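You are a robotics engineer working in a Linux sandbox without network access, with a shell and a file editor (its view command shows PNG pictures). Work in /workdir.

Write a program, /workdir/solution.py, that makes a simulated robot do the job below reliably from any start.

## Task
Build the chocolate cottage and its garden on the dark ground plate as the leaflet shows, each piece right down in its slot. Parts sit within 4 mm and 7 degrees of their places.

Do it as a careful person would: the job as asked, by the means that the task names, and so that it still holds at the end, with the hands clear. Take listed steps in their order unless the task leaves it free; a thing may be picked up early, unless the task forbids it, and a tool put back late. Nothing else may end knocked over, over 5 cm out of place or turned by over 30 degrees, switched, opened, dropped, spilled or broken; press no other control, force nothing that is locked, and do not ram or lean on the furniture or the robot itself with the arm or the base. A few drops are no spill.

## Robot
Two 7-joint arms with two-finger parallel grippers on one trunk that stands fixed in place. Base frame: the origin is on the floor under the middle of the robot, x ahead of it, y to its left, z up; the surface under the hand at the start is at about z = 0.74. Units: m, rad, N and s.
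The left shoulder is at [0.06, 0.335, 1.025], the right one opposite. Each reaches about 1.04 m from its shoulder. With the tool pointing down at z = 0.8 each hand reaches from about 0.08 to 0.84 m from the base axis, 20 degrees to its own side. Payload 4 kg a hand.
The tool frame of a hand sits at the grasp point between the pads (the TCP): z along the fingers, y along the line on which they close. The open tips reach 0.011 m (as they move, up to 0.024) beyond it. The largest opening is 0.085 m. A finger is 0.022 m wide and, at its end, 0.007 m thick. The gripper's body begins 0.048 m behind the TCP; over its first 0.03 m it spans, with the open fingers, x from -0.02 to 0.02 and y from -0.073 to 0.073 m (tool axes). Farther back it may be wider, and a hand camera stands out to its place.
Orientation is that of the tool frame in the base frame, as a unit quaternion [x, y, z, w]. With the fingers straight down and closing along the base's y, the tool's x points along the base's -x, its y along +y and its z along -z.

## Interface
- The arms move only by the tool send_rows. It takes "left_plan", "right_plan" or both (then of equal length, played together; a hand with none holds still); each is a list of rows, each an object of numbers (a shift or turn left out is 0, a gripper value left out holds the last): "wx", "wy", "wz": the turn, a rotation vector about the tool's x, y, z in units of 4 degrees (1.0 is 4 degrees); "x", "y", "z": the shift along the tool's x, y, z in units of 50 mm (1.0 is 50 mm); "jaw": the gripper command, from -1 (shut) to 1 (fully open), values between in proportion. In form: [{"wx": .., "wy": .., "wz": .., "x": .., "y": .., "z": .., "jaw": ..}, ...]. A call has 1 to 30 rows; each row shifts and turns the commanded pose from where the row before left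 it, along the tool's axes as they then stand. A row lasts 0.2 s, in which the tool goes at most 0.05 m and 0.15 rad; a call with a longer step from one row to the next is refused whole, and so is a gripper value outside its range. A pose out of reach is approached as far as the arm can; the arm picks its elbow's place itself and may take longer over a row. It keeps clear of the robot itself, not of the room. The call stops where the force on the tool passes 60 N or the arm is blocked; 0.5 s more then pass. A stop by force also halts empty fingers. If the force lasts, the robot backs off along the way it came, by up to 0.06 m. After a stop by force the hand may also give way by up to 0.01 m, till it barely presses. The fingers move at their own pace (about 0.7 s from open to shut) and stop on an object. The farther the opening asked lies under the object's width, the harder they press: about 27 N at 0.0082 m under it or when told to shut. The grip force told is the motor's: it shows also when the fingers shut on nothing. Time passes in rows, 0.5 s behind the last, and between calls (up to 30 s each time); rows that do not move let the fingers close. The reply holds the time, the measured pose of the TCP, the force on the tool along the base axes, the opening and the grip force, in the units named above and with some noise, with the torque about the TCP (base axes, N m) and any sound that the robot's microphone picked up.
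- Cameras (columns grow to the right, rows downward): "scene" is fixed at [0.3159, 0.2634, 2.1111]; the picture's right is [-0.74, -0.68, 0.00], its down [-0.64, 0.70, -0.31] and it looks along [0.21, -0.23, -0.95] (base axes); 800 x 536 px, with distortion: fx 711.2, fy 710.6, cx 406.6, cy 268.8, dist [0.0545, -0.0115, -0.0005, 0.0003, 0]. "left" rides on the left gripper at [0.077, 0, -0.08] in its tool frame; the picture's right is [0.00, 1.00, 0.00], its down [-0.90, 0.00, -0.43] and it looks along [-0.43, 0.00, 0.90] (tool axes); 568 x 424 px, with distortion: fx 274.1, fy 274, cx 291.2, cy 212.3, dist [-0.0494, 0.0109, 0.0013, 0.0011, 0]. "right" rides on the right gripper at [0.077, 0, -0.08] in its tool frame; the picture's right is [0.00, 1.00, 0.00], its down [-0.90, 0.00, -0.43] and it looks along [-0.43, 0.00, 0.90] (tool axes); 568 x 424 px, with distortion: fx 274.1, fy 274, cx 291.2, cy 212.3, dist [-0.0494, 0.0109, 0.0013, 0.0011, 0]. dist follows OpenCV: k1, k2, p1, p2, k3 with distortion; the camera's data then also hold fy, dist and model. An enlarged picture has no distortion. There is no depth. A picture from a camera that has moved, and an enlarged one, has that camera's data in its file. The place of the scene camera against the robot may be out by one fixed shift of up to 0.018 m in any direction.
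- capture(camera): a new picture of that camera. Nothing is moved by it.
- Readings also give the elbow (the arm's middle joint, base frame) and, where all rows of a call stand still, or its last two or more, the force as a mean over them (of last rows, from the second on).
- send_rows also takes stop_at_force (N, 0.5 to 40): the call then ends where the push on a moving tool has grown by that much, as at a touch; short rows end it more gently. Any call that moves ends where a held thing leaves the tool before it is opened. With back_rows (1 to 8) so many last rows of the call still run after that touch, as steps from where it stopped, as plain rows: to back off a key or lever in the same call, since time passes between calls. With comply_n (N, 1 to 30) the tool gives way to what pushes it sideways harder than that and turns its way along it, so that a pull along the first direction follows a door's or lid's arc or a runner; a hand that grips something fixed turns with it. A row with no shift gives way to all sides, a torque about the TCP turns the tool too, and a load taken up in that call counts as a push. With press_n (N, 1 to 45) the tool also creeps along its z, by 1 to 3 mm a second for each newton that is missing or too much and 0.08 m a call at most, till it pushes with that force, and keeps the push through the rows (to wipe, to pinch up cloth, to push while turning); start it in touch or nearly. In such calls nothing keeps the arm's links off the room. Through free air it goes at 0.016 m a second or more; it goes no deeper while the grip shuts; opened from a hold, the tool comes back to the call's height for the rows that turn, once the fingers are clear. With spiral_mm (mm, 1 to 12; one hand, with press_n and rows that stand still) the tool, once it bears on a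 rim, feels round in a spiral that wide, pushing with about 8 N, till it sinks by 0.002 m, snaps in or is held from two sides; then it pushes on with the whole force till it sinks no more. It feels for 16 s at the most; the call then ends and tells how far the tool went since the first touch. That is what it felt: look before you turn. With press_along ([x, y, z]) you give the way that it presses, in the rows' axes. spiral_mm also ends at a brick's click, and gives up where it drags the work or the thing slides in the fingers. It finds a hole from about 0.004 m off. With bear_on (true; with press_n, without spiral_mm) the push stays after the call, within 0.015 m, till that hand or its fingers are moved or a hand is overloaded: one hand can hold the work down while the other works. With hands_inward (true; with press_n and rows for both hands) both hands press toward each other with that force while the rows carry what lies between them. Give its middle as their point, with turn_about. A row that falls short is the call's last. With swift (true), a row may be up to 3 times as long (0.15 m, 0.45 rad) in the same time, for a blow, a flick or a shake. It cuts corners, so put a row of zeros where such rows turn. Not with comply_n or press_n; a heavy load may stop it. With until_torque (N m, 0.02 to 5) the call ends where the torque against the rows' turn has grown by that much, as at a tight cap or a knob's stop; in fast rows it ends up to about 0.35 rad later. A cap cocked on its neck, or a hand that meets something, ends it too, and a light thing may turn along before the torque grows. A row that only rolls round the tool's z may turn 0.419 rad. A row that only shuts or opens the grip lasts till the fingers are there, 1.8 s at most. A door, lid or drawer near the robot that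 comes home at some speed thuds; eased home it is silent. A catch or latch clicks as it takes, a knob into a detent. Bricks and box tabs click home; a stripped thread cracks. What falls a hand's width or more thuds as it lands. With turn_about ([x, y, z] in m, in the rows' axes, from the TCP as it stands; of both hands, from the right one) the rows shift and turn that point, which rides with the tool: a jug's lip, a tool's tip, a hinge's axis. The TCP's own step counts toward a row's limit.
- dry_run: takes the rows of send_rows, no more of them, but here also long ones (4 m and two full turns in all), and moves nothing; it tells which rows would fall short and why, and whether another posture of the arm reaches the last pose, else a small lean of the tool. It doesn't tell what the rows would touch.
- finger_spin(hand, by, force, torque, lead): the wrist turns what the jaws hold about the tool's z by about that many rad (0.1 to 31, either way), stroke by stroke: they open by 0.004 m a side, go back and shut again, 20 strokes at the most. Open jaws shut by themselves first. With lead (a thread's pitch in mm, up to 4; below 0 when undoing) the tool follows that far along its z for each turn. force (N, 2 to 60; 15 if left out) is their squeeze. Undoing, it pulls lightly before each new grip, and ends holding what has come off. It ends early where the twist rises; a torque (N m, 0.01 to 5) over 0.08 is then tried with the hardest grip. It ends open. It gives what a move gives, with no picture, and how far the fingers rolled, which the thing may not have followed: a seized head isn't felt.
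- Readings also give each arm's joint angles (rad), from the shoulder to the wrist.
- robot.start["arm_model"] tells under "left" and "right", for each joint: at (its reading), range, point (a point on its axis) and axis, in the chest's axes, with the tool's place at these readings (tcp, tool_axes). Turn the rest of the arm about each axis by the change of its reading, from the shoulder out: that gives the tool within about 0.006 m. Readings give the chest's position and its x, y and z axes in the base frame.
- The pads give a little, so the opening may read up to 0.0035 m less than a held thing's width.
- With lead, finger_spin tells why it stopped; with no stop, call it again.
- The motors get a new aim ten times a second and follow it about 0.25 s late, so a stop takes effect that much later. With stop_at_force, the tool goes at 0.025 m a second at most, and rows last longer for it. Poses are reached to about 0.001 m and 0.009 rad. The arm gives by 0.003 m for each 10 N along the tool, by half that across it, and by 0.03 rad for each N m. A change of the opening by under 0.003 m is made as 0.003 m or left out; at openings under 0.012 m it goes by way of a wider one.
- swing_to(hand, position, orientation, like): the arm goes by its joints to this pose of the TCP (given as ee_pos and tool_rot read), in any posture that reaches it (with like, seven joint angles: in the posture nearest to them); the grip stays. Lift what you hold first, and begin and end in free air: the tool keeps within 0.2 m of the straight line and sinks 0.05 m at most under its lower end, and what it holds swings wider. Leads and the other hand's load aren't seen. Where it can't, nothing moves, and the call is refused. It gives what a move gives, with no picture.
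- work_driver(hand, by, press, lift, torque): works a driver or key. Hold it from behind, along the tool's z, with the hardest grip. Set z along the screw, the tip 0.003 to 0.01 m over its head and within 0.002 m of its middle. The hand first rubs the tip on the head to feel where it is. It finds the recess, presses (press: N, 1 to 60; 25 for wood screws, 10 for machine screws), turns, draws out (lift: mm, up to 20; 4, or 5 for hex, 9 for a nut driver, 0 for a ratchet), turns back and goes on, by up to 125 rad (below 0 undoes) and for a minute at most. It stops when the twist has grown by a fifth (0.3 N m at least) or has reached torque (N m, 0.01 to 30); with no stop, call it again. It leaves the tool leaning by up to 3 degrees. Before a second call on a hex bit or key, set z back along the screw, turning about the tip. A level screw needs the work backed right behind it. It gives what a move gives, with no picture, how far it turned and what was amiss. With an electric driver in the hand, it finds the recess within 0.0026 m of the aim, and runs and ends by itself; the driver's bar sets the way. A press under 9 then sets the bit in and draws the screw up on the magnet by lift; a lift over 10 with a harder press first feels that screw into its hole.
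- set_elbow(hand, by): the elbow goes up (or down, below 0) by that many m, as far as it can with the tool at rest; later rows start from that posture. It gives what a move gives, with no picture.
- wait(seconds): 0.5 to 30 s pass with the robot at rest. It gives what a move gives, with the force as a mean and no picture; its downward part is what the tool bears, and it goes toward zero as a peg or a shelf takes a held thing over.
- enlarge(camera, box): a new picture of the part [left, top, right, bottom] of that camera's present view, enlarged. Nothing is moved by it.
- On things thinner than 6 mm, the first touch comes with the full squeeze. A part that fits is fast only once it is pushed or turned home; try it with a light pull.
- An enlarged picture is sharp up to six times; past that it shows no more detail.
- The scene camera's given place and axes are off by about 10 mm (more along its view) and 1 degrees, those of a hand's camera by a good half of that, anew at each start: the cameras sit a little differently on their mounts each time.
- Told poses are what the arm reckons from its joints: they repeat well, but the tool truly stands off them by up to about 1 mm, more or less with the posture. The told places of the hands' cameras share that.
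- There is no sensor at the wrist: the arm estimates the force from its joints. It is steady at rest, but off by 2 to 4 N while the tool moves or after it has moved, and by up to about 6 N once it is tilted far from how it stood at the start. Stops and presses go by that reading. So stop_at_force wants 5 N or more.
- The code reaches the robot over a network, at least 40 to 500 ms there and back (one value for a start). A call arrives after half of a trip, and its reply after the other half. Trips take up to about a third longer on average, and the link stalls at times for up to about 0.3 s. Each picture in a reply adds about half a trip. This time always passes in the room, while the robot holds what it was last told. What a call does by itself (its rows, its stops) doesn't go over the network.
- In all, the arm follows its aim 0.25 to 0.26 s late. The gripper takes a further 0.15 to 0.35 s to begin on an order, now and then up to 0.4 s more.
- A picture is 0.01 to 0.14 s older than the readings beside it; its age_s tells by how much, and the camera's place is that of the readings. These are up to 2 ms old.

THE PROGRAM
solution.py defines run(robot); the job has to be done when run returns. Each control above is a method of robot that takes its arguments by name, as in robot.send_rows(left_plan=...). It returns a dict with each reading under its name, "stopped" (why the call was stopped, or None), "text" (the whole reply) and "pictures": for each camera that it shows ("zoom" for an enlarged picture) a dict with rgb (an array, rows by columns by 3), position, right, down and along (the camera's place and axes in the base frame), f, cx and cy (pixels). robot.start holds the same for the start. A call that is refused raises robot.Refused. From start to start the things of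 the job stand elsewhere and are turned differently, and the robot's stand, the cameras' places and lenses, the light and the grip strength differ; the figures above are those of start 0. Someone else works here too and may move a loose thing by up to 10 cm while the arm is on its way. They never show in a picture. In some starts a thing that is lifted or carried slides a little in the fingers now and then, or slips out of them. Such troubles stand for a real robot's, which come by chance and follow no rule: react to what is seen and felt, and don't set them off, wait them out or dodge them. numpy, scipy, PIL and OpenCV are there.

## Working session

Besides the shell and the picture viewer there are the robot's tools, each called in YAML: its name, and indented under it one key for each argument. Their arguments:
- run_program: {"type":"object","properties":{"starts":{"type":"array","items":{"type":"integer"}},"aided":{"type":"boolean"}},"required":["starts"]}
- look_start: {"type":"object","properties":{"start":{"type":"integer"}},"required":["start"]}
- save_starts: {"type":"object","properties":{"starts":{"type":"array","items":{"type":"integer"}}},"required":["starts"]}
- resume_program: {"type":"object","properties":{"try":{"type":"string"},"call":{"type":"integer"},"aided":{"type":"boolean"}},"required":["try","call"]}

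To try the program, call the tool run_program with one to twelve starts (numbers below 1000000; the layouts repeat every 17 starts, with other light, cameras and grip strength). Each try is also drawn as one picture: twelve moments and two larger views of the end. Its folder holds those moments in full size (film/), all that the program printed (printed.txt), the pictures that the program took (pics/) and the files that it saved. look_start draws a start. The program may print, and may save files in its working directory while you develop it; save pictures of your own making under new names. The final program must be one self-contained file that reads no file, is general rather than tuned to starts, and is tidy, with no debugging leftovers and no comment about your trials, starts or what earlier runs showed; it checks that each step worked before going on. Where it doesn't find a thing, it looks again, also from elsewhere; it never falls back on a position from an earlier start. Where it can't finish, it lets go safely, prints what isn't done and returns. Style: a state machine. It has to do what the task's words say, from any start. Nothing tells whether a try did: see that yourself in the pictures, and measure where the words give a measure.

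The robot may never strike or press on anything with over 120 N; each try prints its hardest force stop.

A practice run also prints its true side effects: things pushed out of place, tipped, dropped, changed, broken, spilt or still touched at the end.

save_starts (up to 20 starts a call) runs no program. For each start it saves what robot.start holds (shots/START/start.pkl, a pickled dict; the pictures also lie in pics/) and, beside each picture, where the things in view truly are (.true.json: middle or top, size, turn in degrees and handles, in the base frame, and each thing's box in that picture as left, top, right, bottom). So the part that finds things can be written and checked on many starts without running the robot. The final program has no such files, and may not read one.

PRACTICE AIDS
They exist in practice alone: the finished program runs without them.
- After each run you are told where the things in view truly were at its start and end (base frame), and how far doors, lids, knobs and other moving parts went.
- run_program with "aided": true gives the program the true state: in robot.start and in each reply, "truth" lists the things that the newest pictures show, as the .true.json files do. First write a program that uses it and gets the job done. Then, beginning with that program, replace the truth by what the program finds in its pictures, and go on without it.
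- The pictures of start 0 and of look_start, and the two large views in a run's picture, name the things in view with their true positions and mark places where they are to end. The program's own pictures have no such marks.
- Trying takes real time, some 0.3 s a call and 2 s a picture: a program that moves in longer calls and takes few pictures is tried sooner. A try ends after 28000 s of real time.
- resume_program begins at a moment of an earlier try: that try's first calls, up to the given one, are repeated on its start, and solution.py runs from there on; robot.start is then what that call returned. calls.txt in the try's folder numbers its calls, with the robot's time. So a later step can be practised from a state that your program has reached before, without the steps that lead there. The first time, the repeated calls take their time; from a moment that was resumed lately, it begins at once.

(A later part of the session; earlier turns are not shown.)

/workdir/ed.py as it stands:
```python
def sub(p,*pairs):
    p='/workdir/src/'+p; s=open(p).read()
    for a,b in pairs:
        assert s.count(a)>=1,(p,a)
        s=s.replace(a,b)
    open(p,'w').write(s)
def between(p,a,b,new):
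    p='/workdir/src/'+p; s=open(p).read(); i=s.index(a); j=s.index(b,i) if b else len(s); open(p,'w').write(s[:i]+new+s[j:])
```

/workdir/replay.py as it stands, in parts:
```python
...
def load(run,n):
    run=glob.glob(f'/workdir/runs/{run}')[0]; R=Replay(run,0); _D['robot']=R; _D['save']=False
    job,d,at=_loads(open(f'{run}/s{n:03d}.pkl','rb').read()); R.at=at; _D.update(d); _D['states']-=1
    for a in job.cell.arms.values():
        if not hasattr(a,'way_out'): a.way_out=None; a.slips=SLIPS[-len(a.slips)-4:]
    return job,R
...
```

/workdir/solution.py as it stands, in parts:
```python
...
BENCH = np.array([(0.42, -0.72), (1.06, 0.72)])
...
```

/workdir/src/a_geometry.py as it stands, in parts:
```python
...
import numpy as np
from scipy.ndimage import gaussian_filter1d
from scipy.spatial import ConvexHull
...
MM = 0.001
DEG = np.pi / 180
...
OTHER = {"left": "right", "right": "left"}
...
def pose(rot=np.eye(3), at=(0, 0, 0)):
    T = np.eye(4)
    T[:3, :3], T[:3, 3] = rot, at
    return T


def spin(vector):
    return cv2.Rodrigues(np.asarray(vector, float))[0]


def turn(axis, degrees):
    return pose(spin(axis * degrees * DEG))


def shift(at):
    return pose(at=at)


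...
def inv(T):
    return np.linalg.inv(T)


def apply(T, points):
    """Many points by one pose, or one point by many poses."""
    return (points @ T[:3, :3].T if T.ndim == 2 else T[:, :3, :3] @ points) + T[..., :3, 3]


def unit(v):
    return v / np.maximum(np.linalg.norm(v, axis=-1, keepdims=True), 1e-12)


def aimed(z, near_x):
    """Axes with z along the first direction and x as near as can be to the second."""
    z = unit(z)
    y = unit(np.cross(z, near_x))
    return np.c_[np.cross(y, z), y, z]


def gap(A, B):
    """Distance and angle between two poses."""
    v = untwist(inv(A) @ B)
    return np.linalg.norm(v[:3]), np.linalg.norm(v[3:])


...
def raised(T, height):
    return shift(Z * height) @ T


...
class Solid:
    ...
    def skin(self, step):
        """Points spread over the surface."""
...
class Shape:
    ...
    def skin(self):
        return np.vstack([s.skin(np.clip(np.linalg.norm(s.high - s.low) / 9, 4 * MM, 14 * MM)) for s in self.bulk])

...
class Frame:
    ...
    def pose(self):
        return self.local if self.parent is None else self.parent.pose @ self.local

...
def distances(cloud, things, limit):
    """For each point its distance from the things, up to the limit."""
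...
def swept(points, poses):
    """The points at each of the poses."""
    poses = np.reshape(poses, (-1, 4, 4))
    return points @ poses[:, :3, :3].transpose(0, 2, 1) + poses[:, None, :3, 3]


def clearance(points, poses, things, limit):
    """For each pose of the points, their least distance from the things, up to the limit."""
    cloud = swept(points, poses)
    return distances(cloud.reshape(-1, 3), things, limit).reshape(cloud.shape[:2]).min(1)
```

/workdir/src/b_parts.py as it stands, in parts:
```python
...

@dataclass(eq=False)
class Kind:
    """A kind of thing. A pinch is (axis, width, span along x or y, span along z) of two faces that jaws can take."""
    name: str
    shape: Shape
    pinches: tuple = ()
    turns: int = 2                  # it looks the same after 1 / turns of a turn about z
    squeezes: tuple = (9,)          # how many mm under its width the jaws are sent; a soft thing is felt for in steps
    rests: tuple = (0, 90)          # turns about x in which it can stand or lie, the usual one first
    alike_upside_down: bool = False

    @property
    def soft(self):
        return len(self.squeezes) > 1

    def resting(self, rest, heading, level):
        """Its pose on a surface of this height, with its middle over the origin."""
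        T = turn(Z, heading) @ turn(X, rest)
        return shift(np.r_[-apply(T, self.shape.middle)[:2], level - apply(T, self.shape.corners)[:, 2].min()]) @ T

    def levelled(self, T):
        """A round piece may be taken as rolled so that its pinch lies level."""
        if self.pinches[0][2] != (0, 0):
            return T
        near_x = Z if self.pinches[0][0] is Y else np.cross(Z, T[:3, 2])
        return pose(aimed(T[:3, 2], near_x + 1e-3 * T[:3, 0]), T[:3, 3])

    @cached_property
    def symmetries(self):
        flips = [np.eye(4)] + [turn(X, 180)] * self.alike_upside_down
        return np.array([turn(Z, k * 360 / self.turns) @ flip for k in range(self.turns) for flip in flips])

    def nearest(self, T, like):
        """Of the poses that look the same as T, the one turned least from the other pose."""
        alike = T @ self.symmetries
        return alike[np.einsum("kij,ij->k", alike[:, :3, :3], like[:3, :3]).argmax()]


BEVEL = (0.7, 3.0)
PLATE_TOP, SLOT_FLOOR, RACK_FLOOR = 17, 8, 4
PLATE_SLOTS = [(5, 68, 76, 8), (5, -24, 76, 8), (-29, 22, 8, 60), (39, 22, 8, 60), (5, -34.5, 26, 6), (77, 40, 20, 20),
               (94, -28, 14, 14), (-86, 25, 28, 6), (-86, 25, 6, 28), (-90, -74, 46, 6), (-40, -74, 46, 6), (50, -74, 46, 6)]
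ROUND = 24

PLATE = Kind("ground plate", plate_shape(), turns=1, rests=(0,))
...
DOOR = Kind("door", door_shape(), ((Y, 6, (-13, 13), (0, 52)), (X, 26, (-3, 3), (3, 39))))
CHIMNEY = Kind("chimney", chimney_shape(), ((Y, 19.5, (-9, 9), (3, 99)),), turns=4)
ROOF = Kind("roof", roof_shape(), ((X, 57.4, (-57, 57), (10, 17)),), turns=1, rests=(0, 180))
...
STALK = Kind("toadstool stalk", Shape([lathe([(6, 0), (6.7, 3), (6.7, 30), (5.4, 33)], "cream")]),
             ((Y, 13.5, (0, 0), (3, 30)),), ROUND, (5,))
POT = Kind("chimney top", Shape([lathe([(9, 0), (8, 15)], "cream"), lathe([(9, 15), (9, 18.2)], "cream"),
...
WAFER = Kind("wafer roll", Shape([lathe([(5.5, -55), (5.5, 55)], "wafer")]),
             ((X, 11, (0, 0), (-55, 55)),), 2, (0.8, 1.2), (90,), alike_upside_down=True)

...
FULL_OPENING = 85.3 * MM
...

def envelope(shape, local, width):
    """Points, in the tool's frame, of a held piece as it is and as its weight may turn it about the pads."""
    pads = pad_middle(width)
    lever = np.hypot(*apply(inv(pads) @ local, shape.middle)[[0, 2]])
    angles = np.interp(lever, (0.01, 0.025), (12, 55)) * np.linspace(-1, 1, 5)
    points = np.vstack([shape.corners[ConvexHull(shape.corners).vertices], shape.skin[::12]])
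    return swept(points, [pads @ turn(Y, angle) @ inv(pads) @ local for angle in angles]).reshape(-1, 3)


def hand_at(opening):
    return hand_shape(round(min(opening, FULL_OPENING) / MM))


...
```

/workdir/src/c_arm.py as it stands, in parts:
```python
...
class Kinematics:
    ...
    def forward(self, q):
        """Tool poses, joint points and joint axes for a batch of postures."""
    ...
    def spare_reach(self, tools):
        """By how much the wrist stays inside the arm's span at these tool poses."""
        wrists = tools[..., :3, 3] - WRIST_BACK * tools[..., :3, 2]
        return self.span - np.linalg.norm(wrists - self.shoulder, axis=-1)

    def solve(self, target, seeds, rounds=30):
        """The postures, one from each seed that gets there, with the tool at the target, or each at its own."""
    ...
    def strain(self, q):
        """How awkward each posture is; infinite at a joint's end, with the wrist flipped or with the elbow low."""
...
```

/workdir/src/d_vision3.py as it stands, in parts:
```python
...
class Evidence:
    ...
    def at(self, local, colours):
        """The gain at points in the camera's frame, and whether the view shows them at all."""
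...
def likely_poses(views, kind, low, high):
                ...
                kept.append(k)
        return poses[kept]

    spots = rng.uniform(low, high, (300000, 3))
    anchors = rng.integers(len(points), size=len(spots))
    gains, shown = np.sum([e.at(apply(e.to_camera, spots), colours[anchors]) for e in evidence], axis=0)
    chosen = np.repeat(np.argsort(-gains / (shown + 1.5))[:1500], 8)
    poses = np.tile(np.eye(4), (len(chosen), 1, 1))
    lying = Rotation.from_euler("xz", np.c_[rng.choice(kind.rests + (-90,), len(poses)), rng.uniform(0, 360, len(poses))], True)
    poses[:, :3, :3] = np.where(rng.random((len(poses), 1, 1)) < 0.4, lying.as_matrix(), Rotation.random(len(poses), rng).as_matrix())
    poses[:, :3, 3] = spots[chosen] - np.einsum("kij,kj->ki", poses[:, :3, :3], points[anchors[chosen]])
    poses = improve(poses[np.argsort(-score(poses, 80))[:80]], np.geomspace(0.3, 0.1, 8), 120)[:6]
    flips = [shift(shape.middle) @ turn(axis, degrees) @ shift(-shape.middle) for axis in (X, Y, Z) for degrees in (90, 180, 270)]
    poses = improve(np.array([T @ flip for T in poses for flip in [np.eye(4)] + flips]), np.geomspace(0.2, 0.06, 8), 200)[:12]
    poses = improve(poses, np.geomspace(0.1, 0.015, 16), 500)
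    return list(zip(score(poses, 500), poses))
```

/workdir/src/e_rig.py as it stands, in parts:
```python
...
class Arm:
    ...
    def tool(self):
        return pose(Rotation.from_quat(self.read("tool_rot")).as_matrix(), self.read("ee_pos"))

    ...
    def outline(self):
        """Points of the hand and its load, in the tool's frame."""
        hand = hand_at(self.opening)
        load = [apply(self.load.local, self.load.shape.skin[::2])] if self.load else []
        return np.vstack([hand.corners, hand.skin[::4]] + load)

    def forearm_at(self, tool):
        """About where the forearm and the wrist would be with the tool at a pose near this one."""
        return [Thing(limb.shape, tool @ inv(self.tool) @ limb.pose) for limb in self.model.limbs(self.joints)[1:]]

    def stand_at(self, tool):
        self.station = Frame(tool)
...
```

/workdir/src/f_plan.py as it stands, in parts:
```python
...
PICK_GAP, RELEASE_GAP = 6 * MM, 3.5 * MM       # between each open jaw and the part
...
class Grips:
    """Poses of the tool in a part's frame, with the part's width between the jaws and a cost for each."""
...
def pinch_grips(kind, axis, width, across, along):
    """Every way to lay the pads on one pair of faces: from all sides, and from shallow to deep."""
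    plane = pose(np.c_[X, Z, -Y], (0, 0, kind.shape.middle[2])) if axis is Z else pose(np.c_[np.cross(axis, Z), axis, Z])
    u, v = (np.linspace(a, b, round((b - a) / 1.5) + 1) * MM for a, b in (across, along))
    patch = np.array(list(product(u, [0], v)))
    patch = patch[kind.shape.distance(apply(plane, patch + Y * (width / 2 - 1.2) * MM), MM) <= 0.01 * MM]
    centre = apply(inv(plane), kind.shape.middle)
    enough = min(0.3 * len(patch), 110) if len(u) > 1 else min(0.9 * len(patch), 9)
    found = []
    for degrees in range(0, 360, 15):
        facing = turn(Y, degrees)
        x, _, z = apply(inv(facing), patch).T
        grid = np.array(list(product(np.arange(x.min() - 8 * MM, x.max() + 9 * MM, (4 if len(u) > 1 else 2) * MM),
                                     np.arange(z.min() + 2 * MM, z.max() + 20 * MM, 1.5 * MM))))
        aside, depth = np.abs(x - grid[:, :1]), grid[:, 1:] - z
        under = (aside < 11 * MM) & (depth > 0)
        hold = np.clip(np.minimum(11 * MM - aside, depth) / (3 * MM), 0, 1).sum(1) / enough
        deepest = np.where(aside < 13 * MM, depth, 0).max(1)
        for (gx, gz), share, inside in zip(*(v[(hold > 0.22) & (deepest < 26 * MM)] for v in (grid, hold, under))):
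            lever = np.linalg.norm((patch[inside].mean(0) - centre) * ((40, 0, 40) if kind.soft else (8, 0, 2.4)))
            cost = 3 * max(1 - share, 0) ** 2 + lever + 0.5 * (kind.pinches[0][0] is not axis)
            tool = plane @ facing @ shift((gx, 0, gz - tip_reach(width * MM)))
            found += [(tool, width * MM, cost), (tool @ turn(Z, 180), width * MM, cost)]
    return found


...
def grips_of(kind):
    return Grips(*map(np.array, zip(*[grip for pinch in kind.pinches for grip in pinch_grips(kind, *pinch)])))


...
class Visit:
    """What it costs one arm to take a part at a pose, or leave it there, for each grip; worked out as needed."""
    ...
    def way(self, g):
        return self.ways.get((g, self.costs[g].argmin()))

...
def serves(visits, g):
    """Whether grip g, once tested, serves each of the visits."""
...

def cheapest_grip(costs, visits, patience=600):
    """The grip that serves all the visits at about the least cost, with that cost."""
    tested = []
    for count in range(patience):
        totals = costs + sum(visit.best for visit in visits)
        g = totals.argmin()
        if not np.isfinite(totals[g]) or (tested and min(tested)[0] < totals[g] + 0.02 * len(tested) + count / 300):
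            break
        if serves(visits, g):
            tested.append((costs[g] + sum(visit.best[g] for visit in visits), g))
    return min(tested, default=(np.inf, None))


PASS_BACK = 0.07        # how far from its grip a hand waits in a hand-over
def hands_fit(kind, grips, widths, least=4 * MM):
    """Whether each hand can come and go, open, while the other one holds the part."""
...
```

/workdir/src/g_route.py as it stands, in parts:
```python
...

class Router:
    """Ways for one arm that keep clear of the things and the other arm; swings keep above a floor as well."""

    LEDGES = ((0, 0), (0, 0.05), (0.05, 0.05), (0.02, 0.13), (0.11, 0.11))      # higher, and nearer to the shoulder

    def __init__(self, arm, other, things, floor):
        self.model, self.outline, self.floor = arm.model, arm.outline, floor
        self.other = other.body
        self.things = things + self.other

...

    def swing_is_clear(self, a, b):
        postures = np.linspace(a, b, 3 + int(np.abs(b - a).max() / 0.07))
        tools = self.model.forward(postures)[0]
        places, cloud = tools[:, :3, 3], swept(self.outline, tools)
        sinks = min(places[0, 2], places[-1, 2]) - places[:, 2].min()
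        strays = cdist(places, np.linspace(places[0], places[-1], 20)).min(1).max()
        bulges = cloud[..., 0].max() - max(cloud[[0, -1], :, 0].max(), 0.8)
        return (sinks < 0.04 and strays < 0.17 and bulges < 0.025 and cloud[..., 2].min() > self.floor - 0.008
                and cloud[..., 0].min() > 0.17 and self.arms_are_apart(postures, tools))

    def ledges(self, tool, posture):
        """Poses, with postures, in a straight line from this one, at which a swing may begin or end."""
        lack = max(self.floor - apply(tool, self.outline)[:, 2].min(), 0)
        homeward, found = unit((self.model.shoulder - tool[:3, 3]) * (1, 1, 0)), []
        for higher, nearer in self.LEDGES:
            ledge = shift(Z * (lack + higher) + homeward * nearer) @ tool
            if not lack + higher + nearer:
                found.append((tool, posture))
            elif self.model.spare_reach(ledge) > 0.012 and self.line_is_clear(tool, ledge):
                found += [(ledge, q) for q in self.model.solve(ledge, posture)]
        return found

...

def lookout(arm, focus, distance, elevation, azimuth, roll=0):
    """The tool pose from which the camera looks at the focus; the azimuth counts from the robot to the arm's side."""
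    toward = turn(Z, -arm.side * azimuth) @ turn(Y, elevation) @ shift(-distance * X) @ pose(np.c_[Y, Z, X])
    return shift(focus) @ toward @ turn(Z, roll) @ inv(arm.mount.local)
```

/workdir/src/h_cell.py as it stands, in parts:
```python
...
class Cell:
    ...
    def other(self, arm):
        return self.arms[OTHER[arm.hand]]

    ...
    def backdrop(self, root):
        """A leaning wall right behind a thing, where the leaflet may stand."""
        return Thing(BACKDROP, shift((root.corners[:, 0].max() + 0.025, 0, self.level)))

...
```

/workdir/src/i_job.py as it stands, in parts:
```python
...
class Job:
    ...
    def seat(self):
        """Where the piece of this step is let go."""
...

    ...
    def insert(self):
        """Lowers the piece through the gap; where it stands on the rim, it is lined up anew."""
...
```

```bash
cd /workdir; cat > /tmp/e2.py <<'EOF'
import sys; sys.path.insert(0,'/workdir')
from ed import *
sub('a_geometry.py',('from scipy.ndimage import gaussian_filter1d','from scipy.ndimage import gaussian_filter, gaussian_filter1d, maximum_filter'))
sub('b_parts.py',
 ('''    rests: tuple = (0, 90)          # turns about x in which it can stand or lie, the usual one first''',
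  '''    rests: tuple = (90,)            # turns about x in which it rests safely on the table, the usual one first'''),
 ('''(3, 99)),), turns=4)''','''(3, 99)),), turns=4, rests=(0, 90))'''),
 ('''ROUND, (5,))''','''ROUND, (5,), (0, 90))'''),
 ('''(0.8, 1.2), (90,), alike''','''(0.8, 1.2), alike'''),
 ('''    def resting(self''','''    @property
    def round(self):
        return bool(self.pinches) and self.pinches[0][2] == (0, 0)

    def resting(self'''),
 ('''        if self.pinches[0][2] != (0, 0):
            return T
        near_x = Z if self.pinches[0][0] is Y else np.cross(Z, T[:3, 2])
        return pose(aimed(T[:3, 2], near_x + 1e-3 * T[:3, 0]), T[:3, 3])
''','''        near_x = Z if self.pinches[0][0] is Y else np.cross(Z, T[:3, 2])
        return pose(aimed(T[:3, 2], near_x + 1e-3 * T[:3, 0]), T[:3, 3]) if self.round else T
'''),
 ('''like[:3, :3]).argmax()]
''','''like[:3, :3]).argmax()]

    def sits_at(self, T, place):
        """Whether a piece at this pose is right down in that place."""
        place = self.nearest(place, T)
        place = pose(aimed(place[:3, 2], T[:3, 0]), place[:3, 3]) if self.round else place
        error = apply(T, self.shape.middle) - apply(place, self.shape.middle)
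        return np.linalg.norm(error) < 3 * MM and error[2] < 2 * MM and gap(place, T)[1] < 5 * DEG
'''))
sub('d_vision3.py',('rng.choice(kind.rests + (-90,), len(poses))','rng.choice((0, 90, 180, 270), len(poses))'))
sub('e_rig.py',
 ('''        load = [apply(self.load.local, self.load.shape.skin[::2])] if self.load else []
        return np.vstack([hand.corners, hand.skin[::4]] + load)
''','''        load = [apply(self.load.local, self.load.shape.skin[::2])] if self.load else []
        return np.vstack([hand.corners, hand.skin[::4]] + load)

    @property
    def envelope(self):
        """The outline, with the load also as it may come to hang."""
        return np.vstack([self.outline] + ([sway(self.load.shape, self.load.local, self.width)] if self.load else []))
'''))
sub('b_parts.py',('def envelope(shape, local, width):','def sway(shape, local, width):'))
sub('f_plan.py',
 ('''        for (gx, gz), share, inside in zip(*(v[(hold > 0.22) & (deepest < 26 * MM)] for v in (grid, hold, under))):
            lever = np.linalg.norm((patch[inside].mean(0) - centre) * ((40, 0, 40) if kind.soft else (8, 0, 2.4)))
            cost = 3 * max(1 - share, 0) ** 2 + lever + 0.5 * (kind.pinches[0][0] is not axis)
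''','''        for (gx, gz), share, inside, deep in zip(*(v[(hold > 0.22) & (deepest < 26 * MM)] for v in (grid, hold, under, deepest))):
            lever = np.linalg.norm((patch[inside].mean(0) - centre) * ((40, 0, 40) if kind.soft else (18, 0, 2.4)))
            shallow = 0.6 * max(1 - deep / (22 * MM), 0)
            cost = 3 * max(1 - share, 0) ** 2 + lever + shallow + 0.5 * (kind.pinches[0][0] is not axis)
'''))
between('f_plan.py','@dataclass\nclass Meeting:',None,'''@dataclass
class Meeting:
    """The part's pose in a hand-over, the grips on it, and for each arm its postures while it waits and while it grips."""
    cost: float
    part: np.ndarray
    grips: dict
    postures: dict


def meeting(kind, grips, widths, near, arms, relief):
    """Where both hands are at ease with these grips, near those postures, and low over a place where a fall does little harm."""
    left, right = grips["left"], grips["right"]
    apart = unit(left[:3, 2] - right[:3, 2])
    between = pose(aimed(apart, left[:3, 2] + right[:3, 2] + 0.01 * left[:3, 0]), (left[:3, 3] + right[:3, 3]) / 2)
    places = np.array(list(product(np.arange(0.53, 0.72, 0.045), np.arange(-0.16, 0.17, 0.04), range(-60, 300, 30))))
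    parts = np.array([pose(aimed(-Y, spin(Y * dip * DEG) @ X), (x, y, 0)) for x, y, dip in places]) @ inv(between)
    points = [swept(hand_at(FULL_OPENING).corners[::3], [grip, grip @ shift(-PASS_BACK * Z)]).reshape(-1, 3) for grip in grips.values()]
    points += [apply(grip, sway(kind.shape, inv(grip), widths[hand])) for hand, grip in grips.items()]
    parts[:, 2, 3] += CARRY_ROOM + 0.01 - relief.room(swept(np.vstack(points), parts))
    middles = apply(parts, kind.shape.middle)
    costs = relief.harm(middles) + 3 * (middles[:, 2] - relief.level) + 2 * np.abs(middles[:, 1])
    for hand, arm in arms.items():
        tools = parts @ grips[hand]
        costs += 0.2 * Rotation.from_matrix(arm.model.forward(near[hand])[0][0, :3, :3].T @ tools[:, :3, :3]).magnitude()
        costs += np.where(arm.model.spare_reach(tools) > 0.04, np.maximum(-tools[:, 0, 2], 0), np.inf)
    tried = np.zeros(len(costs))
    for _ in range(14):
        k, postures, strains = (costs + tried).argmin(), {}, 0
        for hand, arm in arms.items() if np.isfinite(costs[k]) else ():
            tracks = arm.model.postures([parts[k] @ grips[hand] @ shift(-PASS_BACK * Z), parts[k] @ grips[hand]])
            tracks = [(strain + 0.15 * np.abs(track[0] - near[hand]).max(), track) for strain, track in tracks if strain < 1.5]
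            if not tracks:
                break
            strain, postures[hand] = min(tracks, key=lambda entry: entry[0])
            strains += strain
        if len(postures) == 2:
            return Meeting((costs[k] + strains) / 2, parts[k], grips, postures)
        tried += 2 * np.exp(-(((places - places[k]) / (0.08, 0.15, 30)) ** 2).sum(1))
    return None


def cheapest_pass(arms, giver, given, give_visits, taking, relief, patience=500):
    """The cheapest way to hand the part over so that the other hand can make its visit: cost, both grips, meeting."""
    kind, taken, taker = taking.kind, taking.grips, OTHER[giver]
    crossed = kind.turns % 4 == 0
    offered = turn(Z, 90 * crossed) @ given.tools

    def costs():
        return given.costs + sum(visit.best for visit in give_visits), taken.costs + taking.best

    rows, columns = (np.nonzero(np.isfinite(v))[0] for v in costs())
    rows, columns = (np.random.default_rng(0).permutation(v)[:1500] for v in (rows, columns))
    pairs = 1 + offered[rows, :3, 2] @ taken.tools[columns, :3, 2].T
    pairs = np.where(pairs < 1.55, 0.8 * np.maximum(pairs - 0.7, 0), np.inf)
    for depth, apart in [(15, 30), (-10, 48), (-60, 95)][2 * (crossed and taken.widths[0] > 0.03):]:
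        here, there = (apply(T, Z * depth * MM) for T in (offered[rows], taken.tools[columns]))
        pairs[cdist(here, there) < apart * MM] = np.inf
    for _ in range(patience if pairs.size else 0):
        giving, taking_costs = costs()
        totals = pairs + giving[rows, None] + taking_costs[columns]
        i, j = np.unravel_index(totals.argmin(), totals.shape)
        g, t = rows[i], columns[j]
        if not np.isfinite(totals[i, j]):
            break
        tested = all(visit.way(g) for visit in give_visits) and taking.way(t)
        if not (serves(give_visits, g) and serves([taking], t) and tested):
            continue
        grips, widths = {giver: offered[g], taker: taken.tools[t]}, {giver: given.widths[g], taker: taken.widths[t]}
        near = {giver: give_visits[0].way(g).posture if give_visits else arms[giver].joints, taker: taking.way(t).posture}
        fitting = hands_fit(kind, grips, widths)
        place = fitting and meeting(kind, grips, widths, near, arms, relief)
        if place:
            return totals[i, j] + place.cost, g, t, place
        alike = [np.abs(T - T[k]).max((1, 2)) < (0.05 if fitting else 3.5 * MM) for T, k in ((offered[rows], i), (taken.tools[columns], j))]
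        pairs[np.ix_(*alike)] = np.inf
    return np.inf, None, None, None
''')
sub('f_plan.py',('''def cheapest_grip(costs''','''def least_cost(grips, visits):
    """No grip serves all the visits at less."""
    return (grips.costs + sum(visit.best for visit in visits)).min()


def cheapest_grip(costs'''))
open('/workdir/src/f_plan2.py','w').write('''

# ---------------------------------------------------------------- planning a piece's way

PASS_COST, RELAY_COST, GUESS_COST = 1.8, 1.0, 10


@dataclass
class Plan:
    """Which hand takes a piece and how, where it is handed over if at all, and how it is set in its seat or on the table."""
    cost: float
    piece: Thing
    picker: Arm
    pick: Way
    placer: Arm
    place: Way
    meeting: Meeting = None
    relayed: bool = False


def cheapest(plans):
    return min(filter(None, plans), key=lambda plan: plan.cost, default=None)


def price(plan):
    return plan.cost if plan else np.inf


class Planner:
    """Finds how a piece gets to a seat. A start is an arm, the grips open to it, and the visit it has to make first, if any."""

    def __init__(self, cell, piece, seat, least):
        self.cell, self.piece, self.seat, self.least = cell, piece, seat, least
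        self.grips, self.others = grips_of(piece.kind), [thing for thing in cell.things if thing is not piece]
        self.relief = Relief(self.others, cell.plate, cell.level)
        self.placing = {arm: self.visit(arm, self.grips, seat) for arm in cell.arms.values()}

    def plan(self):
        """By one hand, by way of the table or by a hand-over, whichever costs least; None if nothing serves."""
        starts = [(arm, Grips(inv(self.piece.local)[None], np.array([arm.width]), np.zeros(1)), [])
                  for arm in self.placing if arm.load is self.piece] or self.starts(self.piece.pose)
        best = cheapest(self.direct(*start, self.seat) for start in starts)
        if price(best) > PASS_COST + 2:
            best = cheapest([best] + [self.passed(*start) for start in starts])
        if price(best) > RELAY_COST + 3:
            best = cheapest([best, self.relayed(starts, price(best))])
        return best

    def visit(self, arm, grips, part):
        corners, seated = apply(part, self.piece.shape.corners), part is self.seat
        tops = [thing.corners[:, 2].max() for thing in self.others if np.linalg.norm(thing.middle - part[:3, 3]) < 0.14]
        rise = max(max(tops, default=0) + 0.02 - corners[:, 2].min(), 0.04 if seated else 0.07)
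        things = self.others + [self.cell.table, self.cell.backdrop(corners)]
        least = self.least if grips is self.grips else min(self.least, 0)
        return Visit(arm, self.piece.kind, grips, part, things, RELEASE_GAP if seated else PICK_GAP, rise, least)

    def starts(self, part):
        return [(arm, self.grips, [self.visit(arm, self.grips, part)]) for arm in self.placing]

    def direct(self, arm, grips, picking, goal):
        leaving = self.placing[arm] if picking and goal is self.seat else self.visit(arm, grips, goal)
        cost, g = cheapest_grip(grips.costs, picking + [leaving])
        return None if g is None else Plan(cost, self.piece, arm, picking[0].way(g) if picking else None, arm, leaving.way(g))

    def passed(self, arm, grips, picking):
        taker = self.cell.other(arm)
        cost, g, t, place = cheapest_pass(self.cell.arms, arm.hand, grips, picking, self.placing[taker], self.relief)
        return place and Plan(cost + PASS_COST, self.piece, arm, picking[0].way(g) if picking else None,
                              taker, self.placing[taker].way(t), place)

    def depots(self):
        """Poses in which the piece may rest on free parts of the table, each with the cost of its place."""
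        kind, level = self.piece.kind, self.cell.level
        spots = np.array(list(product(np.arange(0.5, 0.8, 0.01), np.arange(-0.55, 0.55, 0.01), [level + 4 * MM])))
        costs = self.relief.harm(spots) + 3 * np.maximum(np.abs(spots[:, 1]) - 0.12, 0) + 3 * np.maximum(spots[:, 0] - 0.68, 0)
        ranks = costs + 30 * (0.06 - distances(spots, self.others, 0.06))
        for _ in range(5):
            k = ranks.argmin()
            ranks[np.linalg.norm(spots - spots[k], axis=1) < 0.06] = np.inf
            for rest in kind.rests:
                for heading in np.arange(0, 360 / (1 + kind.alike_upside_down if rest % 180 else kind.turns), 20):
                    depot = kind.levelled(shift(spots[k] * (1, 1, 0)) @ kind.resting(rest, heading, level))
                    distance, angle = gap(kind.nearest(depot, self.piece.pose), self.piece.pose)
                    if (distance > 0.03 or angle > 0.7) and clearance(kind.shape.skin, depot, self.others, 0.01)[0] > 6 * MM:
                        yield costs[k], depot

    def relayed(self, starts, budget):
        """The cheapest plan that sets the piece down where it can be gripped anew, counting the way on from there."""
        options, best = [], None
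        placing = min(least_cost(self.grips, [visit]) for visit in self.placing.values())
        for harm, depot in self.depots():
            again = self.starts(depot)
            guess = GUESS_COST + placing + min(least_cost(grips, picking) for _, grips, picking in again)
            onward = min(guess, *(least_cost(grips, picking + [self.placing[arm]]) for arm, grips, picking in again))
            for arm, grips, picking in starts:
                first = least_cost(grips, picking + [self.visit(arm, grips, depot)])
                options.append((RELAY_COST + harm + first + onward, harm, guess, depot, (arm, grips, picking)))
        for count, (bound, harm, guess, depot, start) in enumerate(sorted(options, key=lambda option: option[0])[:60]):
            if bound + 0.05 * count >= min(budget, price(best)):
                break
            plan = self.direct(*start, depot)
            if plan:
                onward = cheapest(self.direct(*again, self.seat) for again in self.starts(depot))
                plan.cost, plan.relayed = plan.cost + RELAY_COST + harm + min(price(onward), guess), True
                best = cheapest([best, plan])
        return best
''')
between('g_route.py','class Router:','    LEDGES','''CARRY_ROOM = 0.025      # between a carried piece, however it may come to hang, and what lies under it


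class Relief:
    """For each square centimetre of the bench, how high things stand near it and how much harm a fall there may do."""

    def __init__(self, things, plate, level):
        self.level, size = level, np.add(self.cells(BENCH[1]), 1)
        heights, crowd = np.full(size, level), np.zeros(size)
        for thing in things:
            points = apply(thing.pose, thing.shape.skin)
            np.maximum.at(heights, self.cells(points), points[:, 2])
            np.maximum.at(crowd, self.cells(points), bool(thing.kind.pinches) * (1 if thing.parent is plate else 0.3))
        front = min(thing.corners[:, 0].min() for thing in things if not thing.kind.pinches)
        ahead = BENCH[0, 0] + 0.01 * np.arange(size[0])[:, None]
        self.heights = maximum_filter(heights, 5)
        self.harms = gaussian_filter(maximum_filter(crowd, 5), 3) + 10 * np.maximum(ahead - 0.76, 0)
        self.harms += np.interp(ahead - front, (-0.12, -0.02, 0.03, 0.08, 0.13), (5, 3, 1, 0.25, 0))

    @staticmethod
    def cells(points):
        return tuple(np.rint((np.clip(points[..., k], *BENCH[:, k]) - BENCH[0, k]) / 0.01).astype(int) for k in (0, 1))

    def room(self, clouds):
        """How far each cloud of points stays above the things."""
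        return (clouds[..., 2] - self.heights[self.cells(clouds)]).min(-1)

    def harm(self, points):
        return self.harms[self.cells(points)]


class Router:
    """Ways for one arm that keep clear of the things and the other arm; swings keep above a floor as well."""

''')
sub('g_route.py',
 ('self.model, self.outline, self.floor = arm.model, arm.outline, floor','self.model, self.outline, self.envelope, self.floor = arm.model, arm.outline, arm.envelope, floor'),
 ('''        places, cloud = tools[:, :3, 3], swept(self.outline, tools)''','''        places, cloud = tools[:, :3, 3], swept(self.envelope, tools)'''),
 ('''bulges < 0.025 and cloud[..., 2].min() > self.floor - 0.008
''','''bulges < 0.025 and self.is_high(cloud)
'''),
 ('''    def swing_is_clear(self''','''    def is_high(self, cloud):
        return cloud[..., 2].min() > self.floor - 0.008

    def swing_is_clear(self'''),
 ('apply(tool, self.outline)[:, 2].min(), 0)','apply(tool, self.envelope)[:, 2].min(), 0)'),
 ('''def lookout(''','''class Carrier(Router):
    """Ways in short swings that keep a load low, and over places where a fall would do little harm."""

    def __init__(self, arm, other, things, floor, relief):
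        super().__init__(arm, other, things, floor)
        self.relief, self.middle = relief, apply(arm.load.local, arm.load.shape.middle)

    def is_high(self, cloud):
        return self.relief.room(cloud).min() > CARRY_ROOM - 0.012

    def route(self, tool, posture, goal, last, detour=False):
        """The way ends above the goal where the load could touch something there, were it to slide."""
        start, end = apply(np.array([tool, goal]), self.middle)
        count = 1 + detour + round(max(np.linalg.norm(end - start) / 0.13, np.abs(last - posture).max()))
        share = np.linspace(0, 1, 4 * count + 1)[:, None]
        seeds = posture + (last - posture) * share
        turned = self.model.forward(seeds)[0]
        bends = product(np.arange(-0.12, 0.13, 0.04), np.arange(-0.12, 0.13, 0.04), [0]) if count > 1 else [(0, 0, 0)]
        tracks = [start + (end - start) * share + 4 * share * (1 - share) * bend for bend in bends]
        tracks.sort(key=lambda track: self.relief.harm(track).mean() + 2 * np.linalg.norm(np.diff(track, axis=0), axis=1).sum())
        for track, extra in product(tracks[:20], (0, 0.04)):
            tools = turned.copy()
            tools[:, :3, 3] += track - apply(turned, self.middle)
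            needed = tools[:, 2, 3] + CARRY_ROOM - self.relief.room(swept(self.envelope, tools))
            stops = tools[::4].copy()
            stops[:, 2, 3] = maximum_filter(needed, 9)[::4] + extra
            stops[[0, -1], 2, 3] = np.maximum(stops[[0, -1], 2, 3], tools[[0, -1], 2, 3])
            postures = self.model.solve(stops, seeds[::4])
            if (len(postures) == len(stops) and np.isfinite(self.model.strain(postures[1:])).all()
                    and all(self.swing_is_clear(*ends) for ends in zip(postures, postures[1:]))):
                arrival = raised(goal, max(needed[-1] - goal[2, 3], 0))
                return ([(stops[0], None)] * bool(stops[0, 2, 3] > tool[2, 3] + 4 * MM) + list(zip(stops[1:], postures[1:]))
                        + [(arrival, None)] * bool(stops[-1, 2, 3] > arrival[2, 3] + MM))
        return None


def lookout('''))
EOF
python3 /tmp/e2.py
```

```text
(no output)
```

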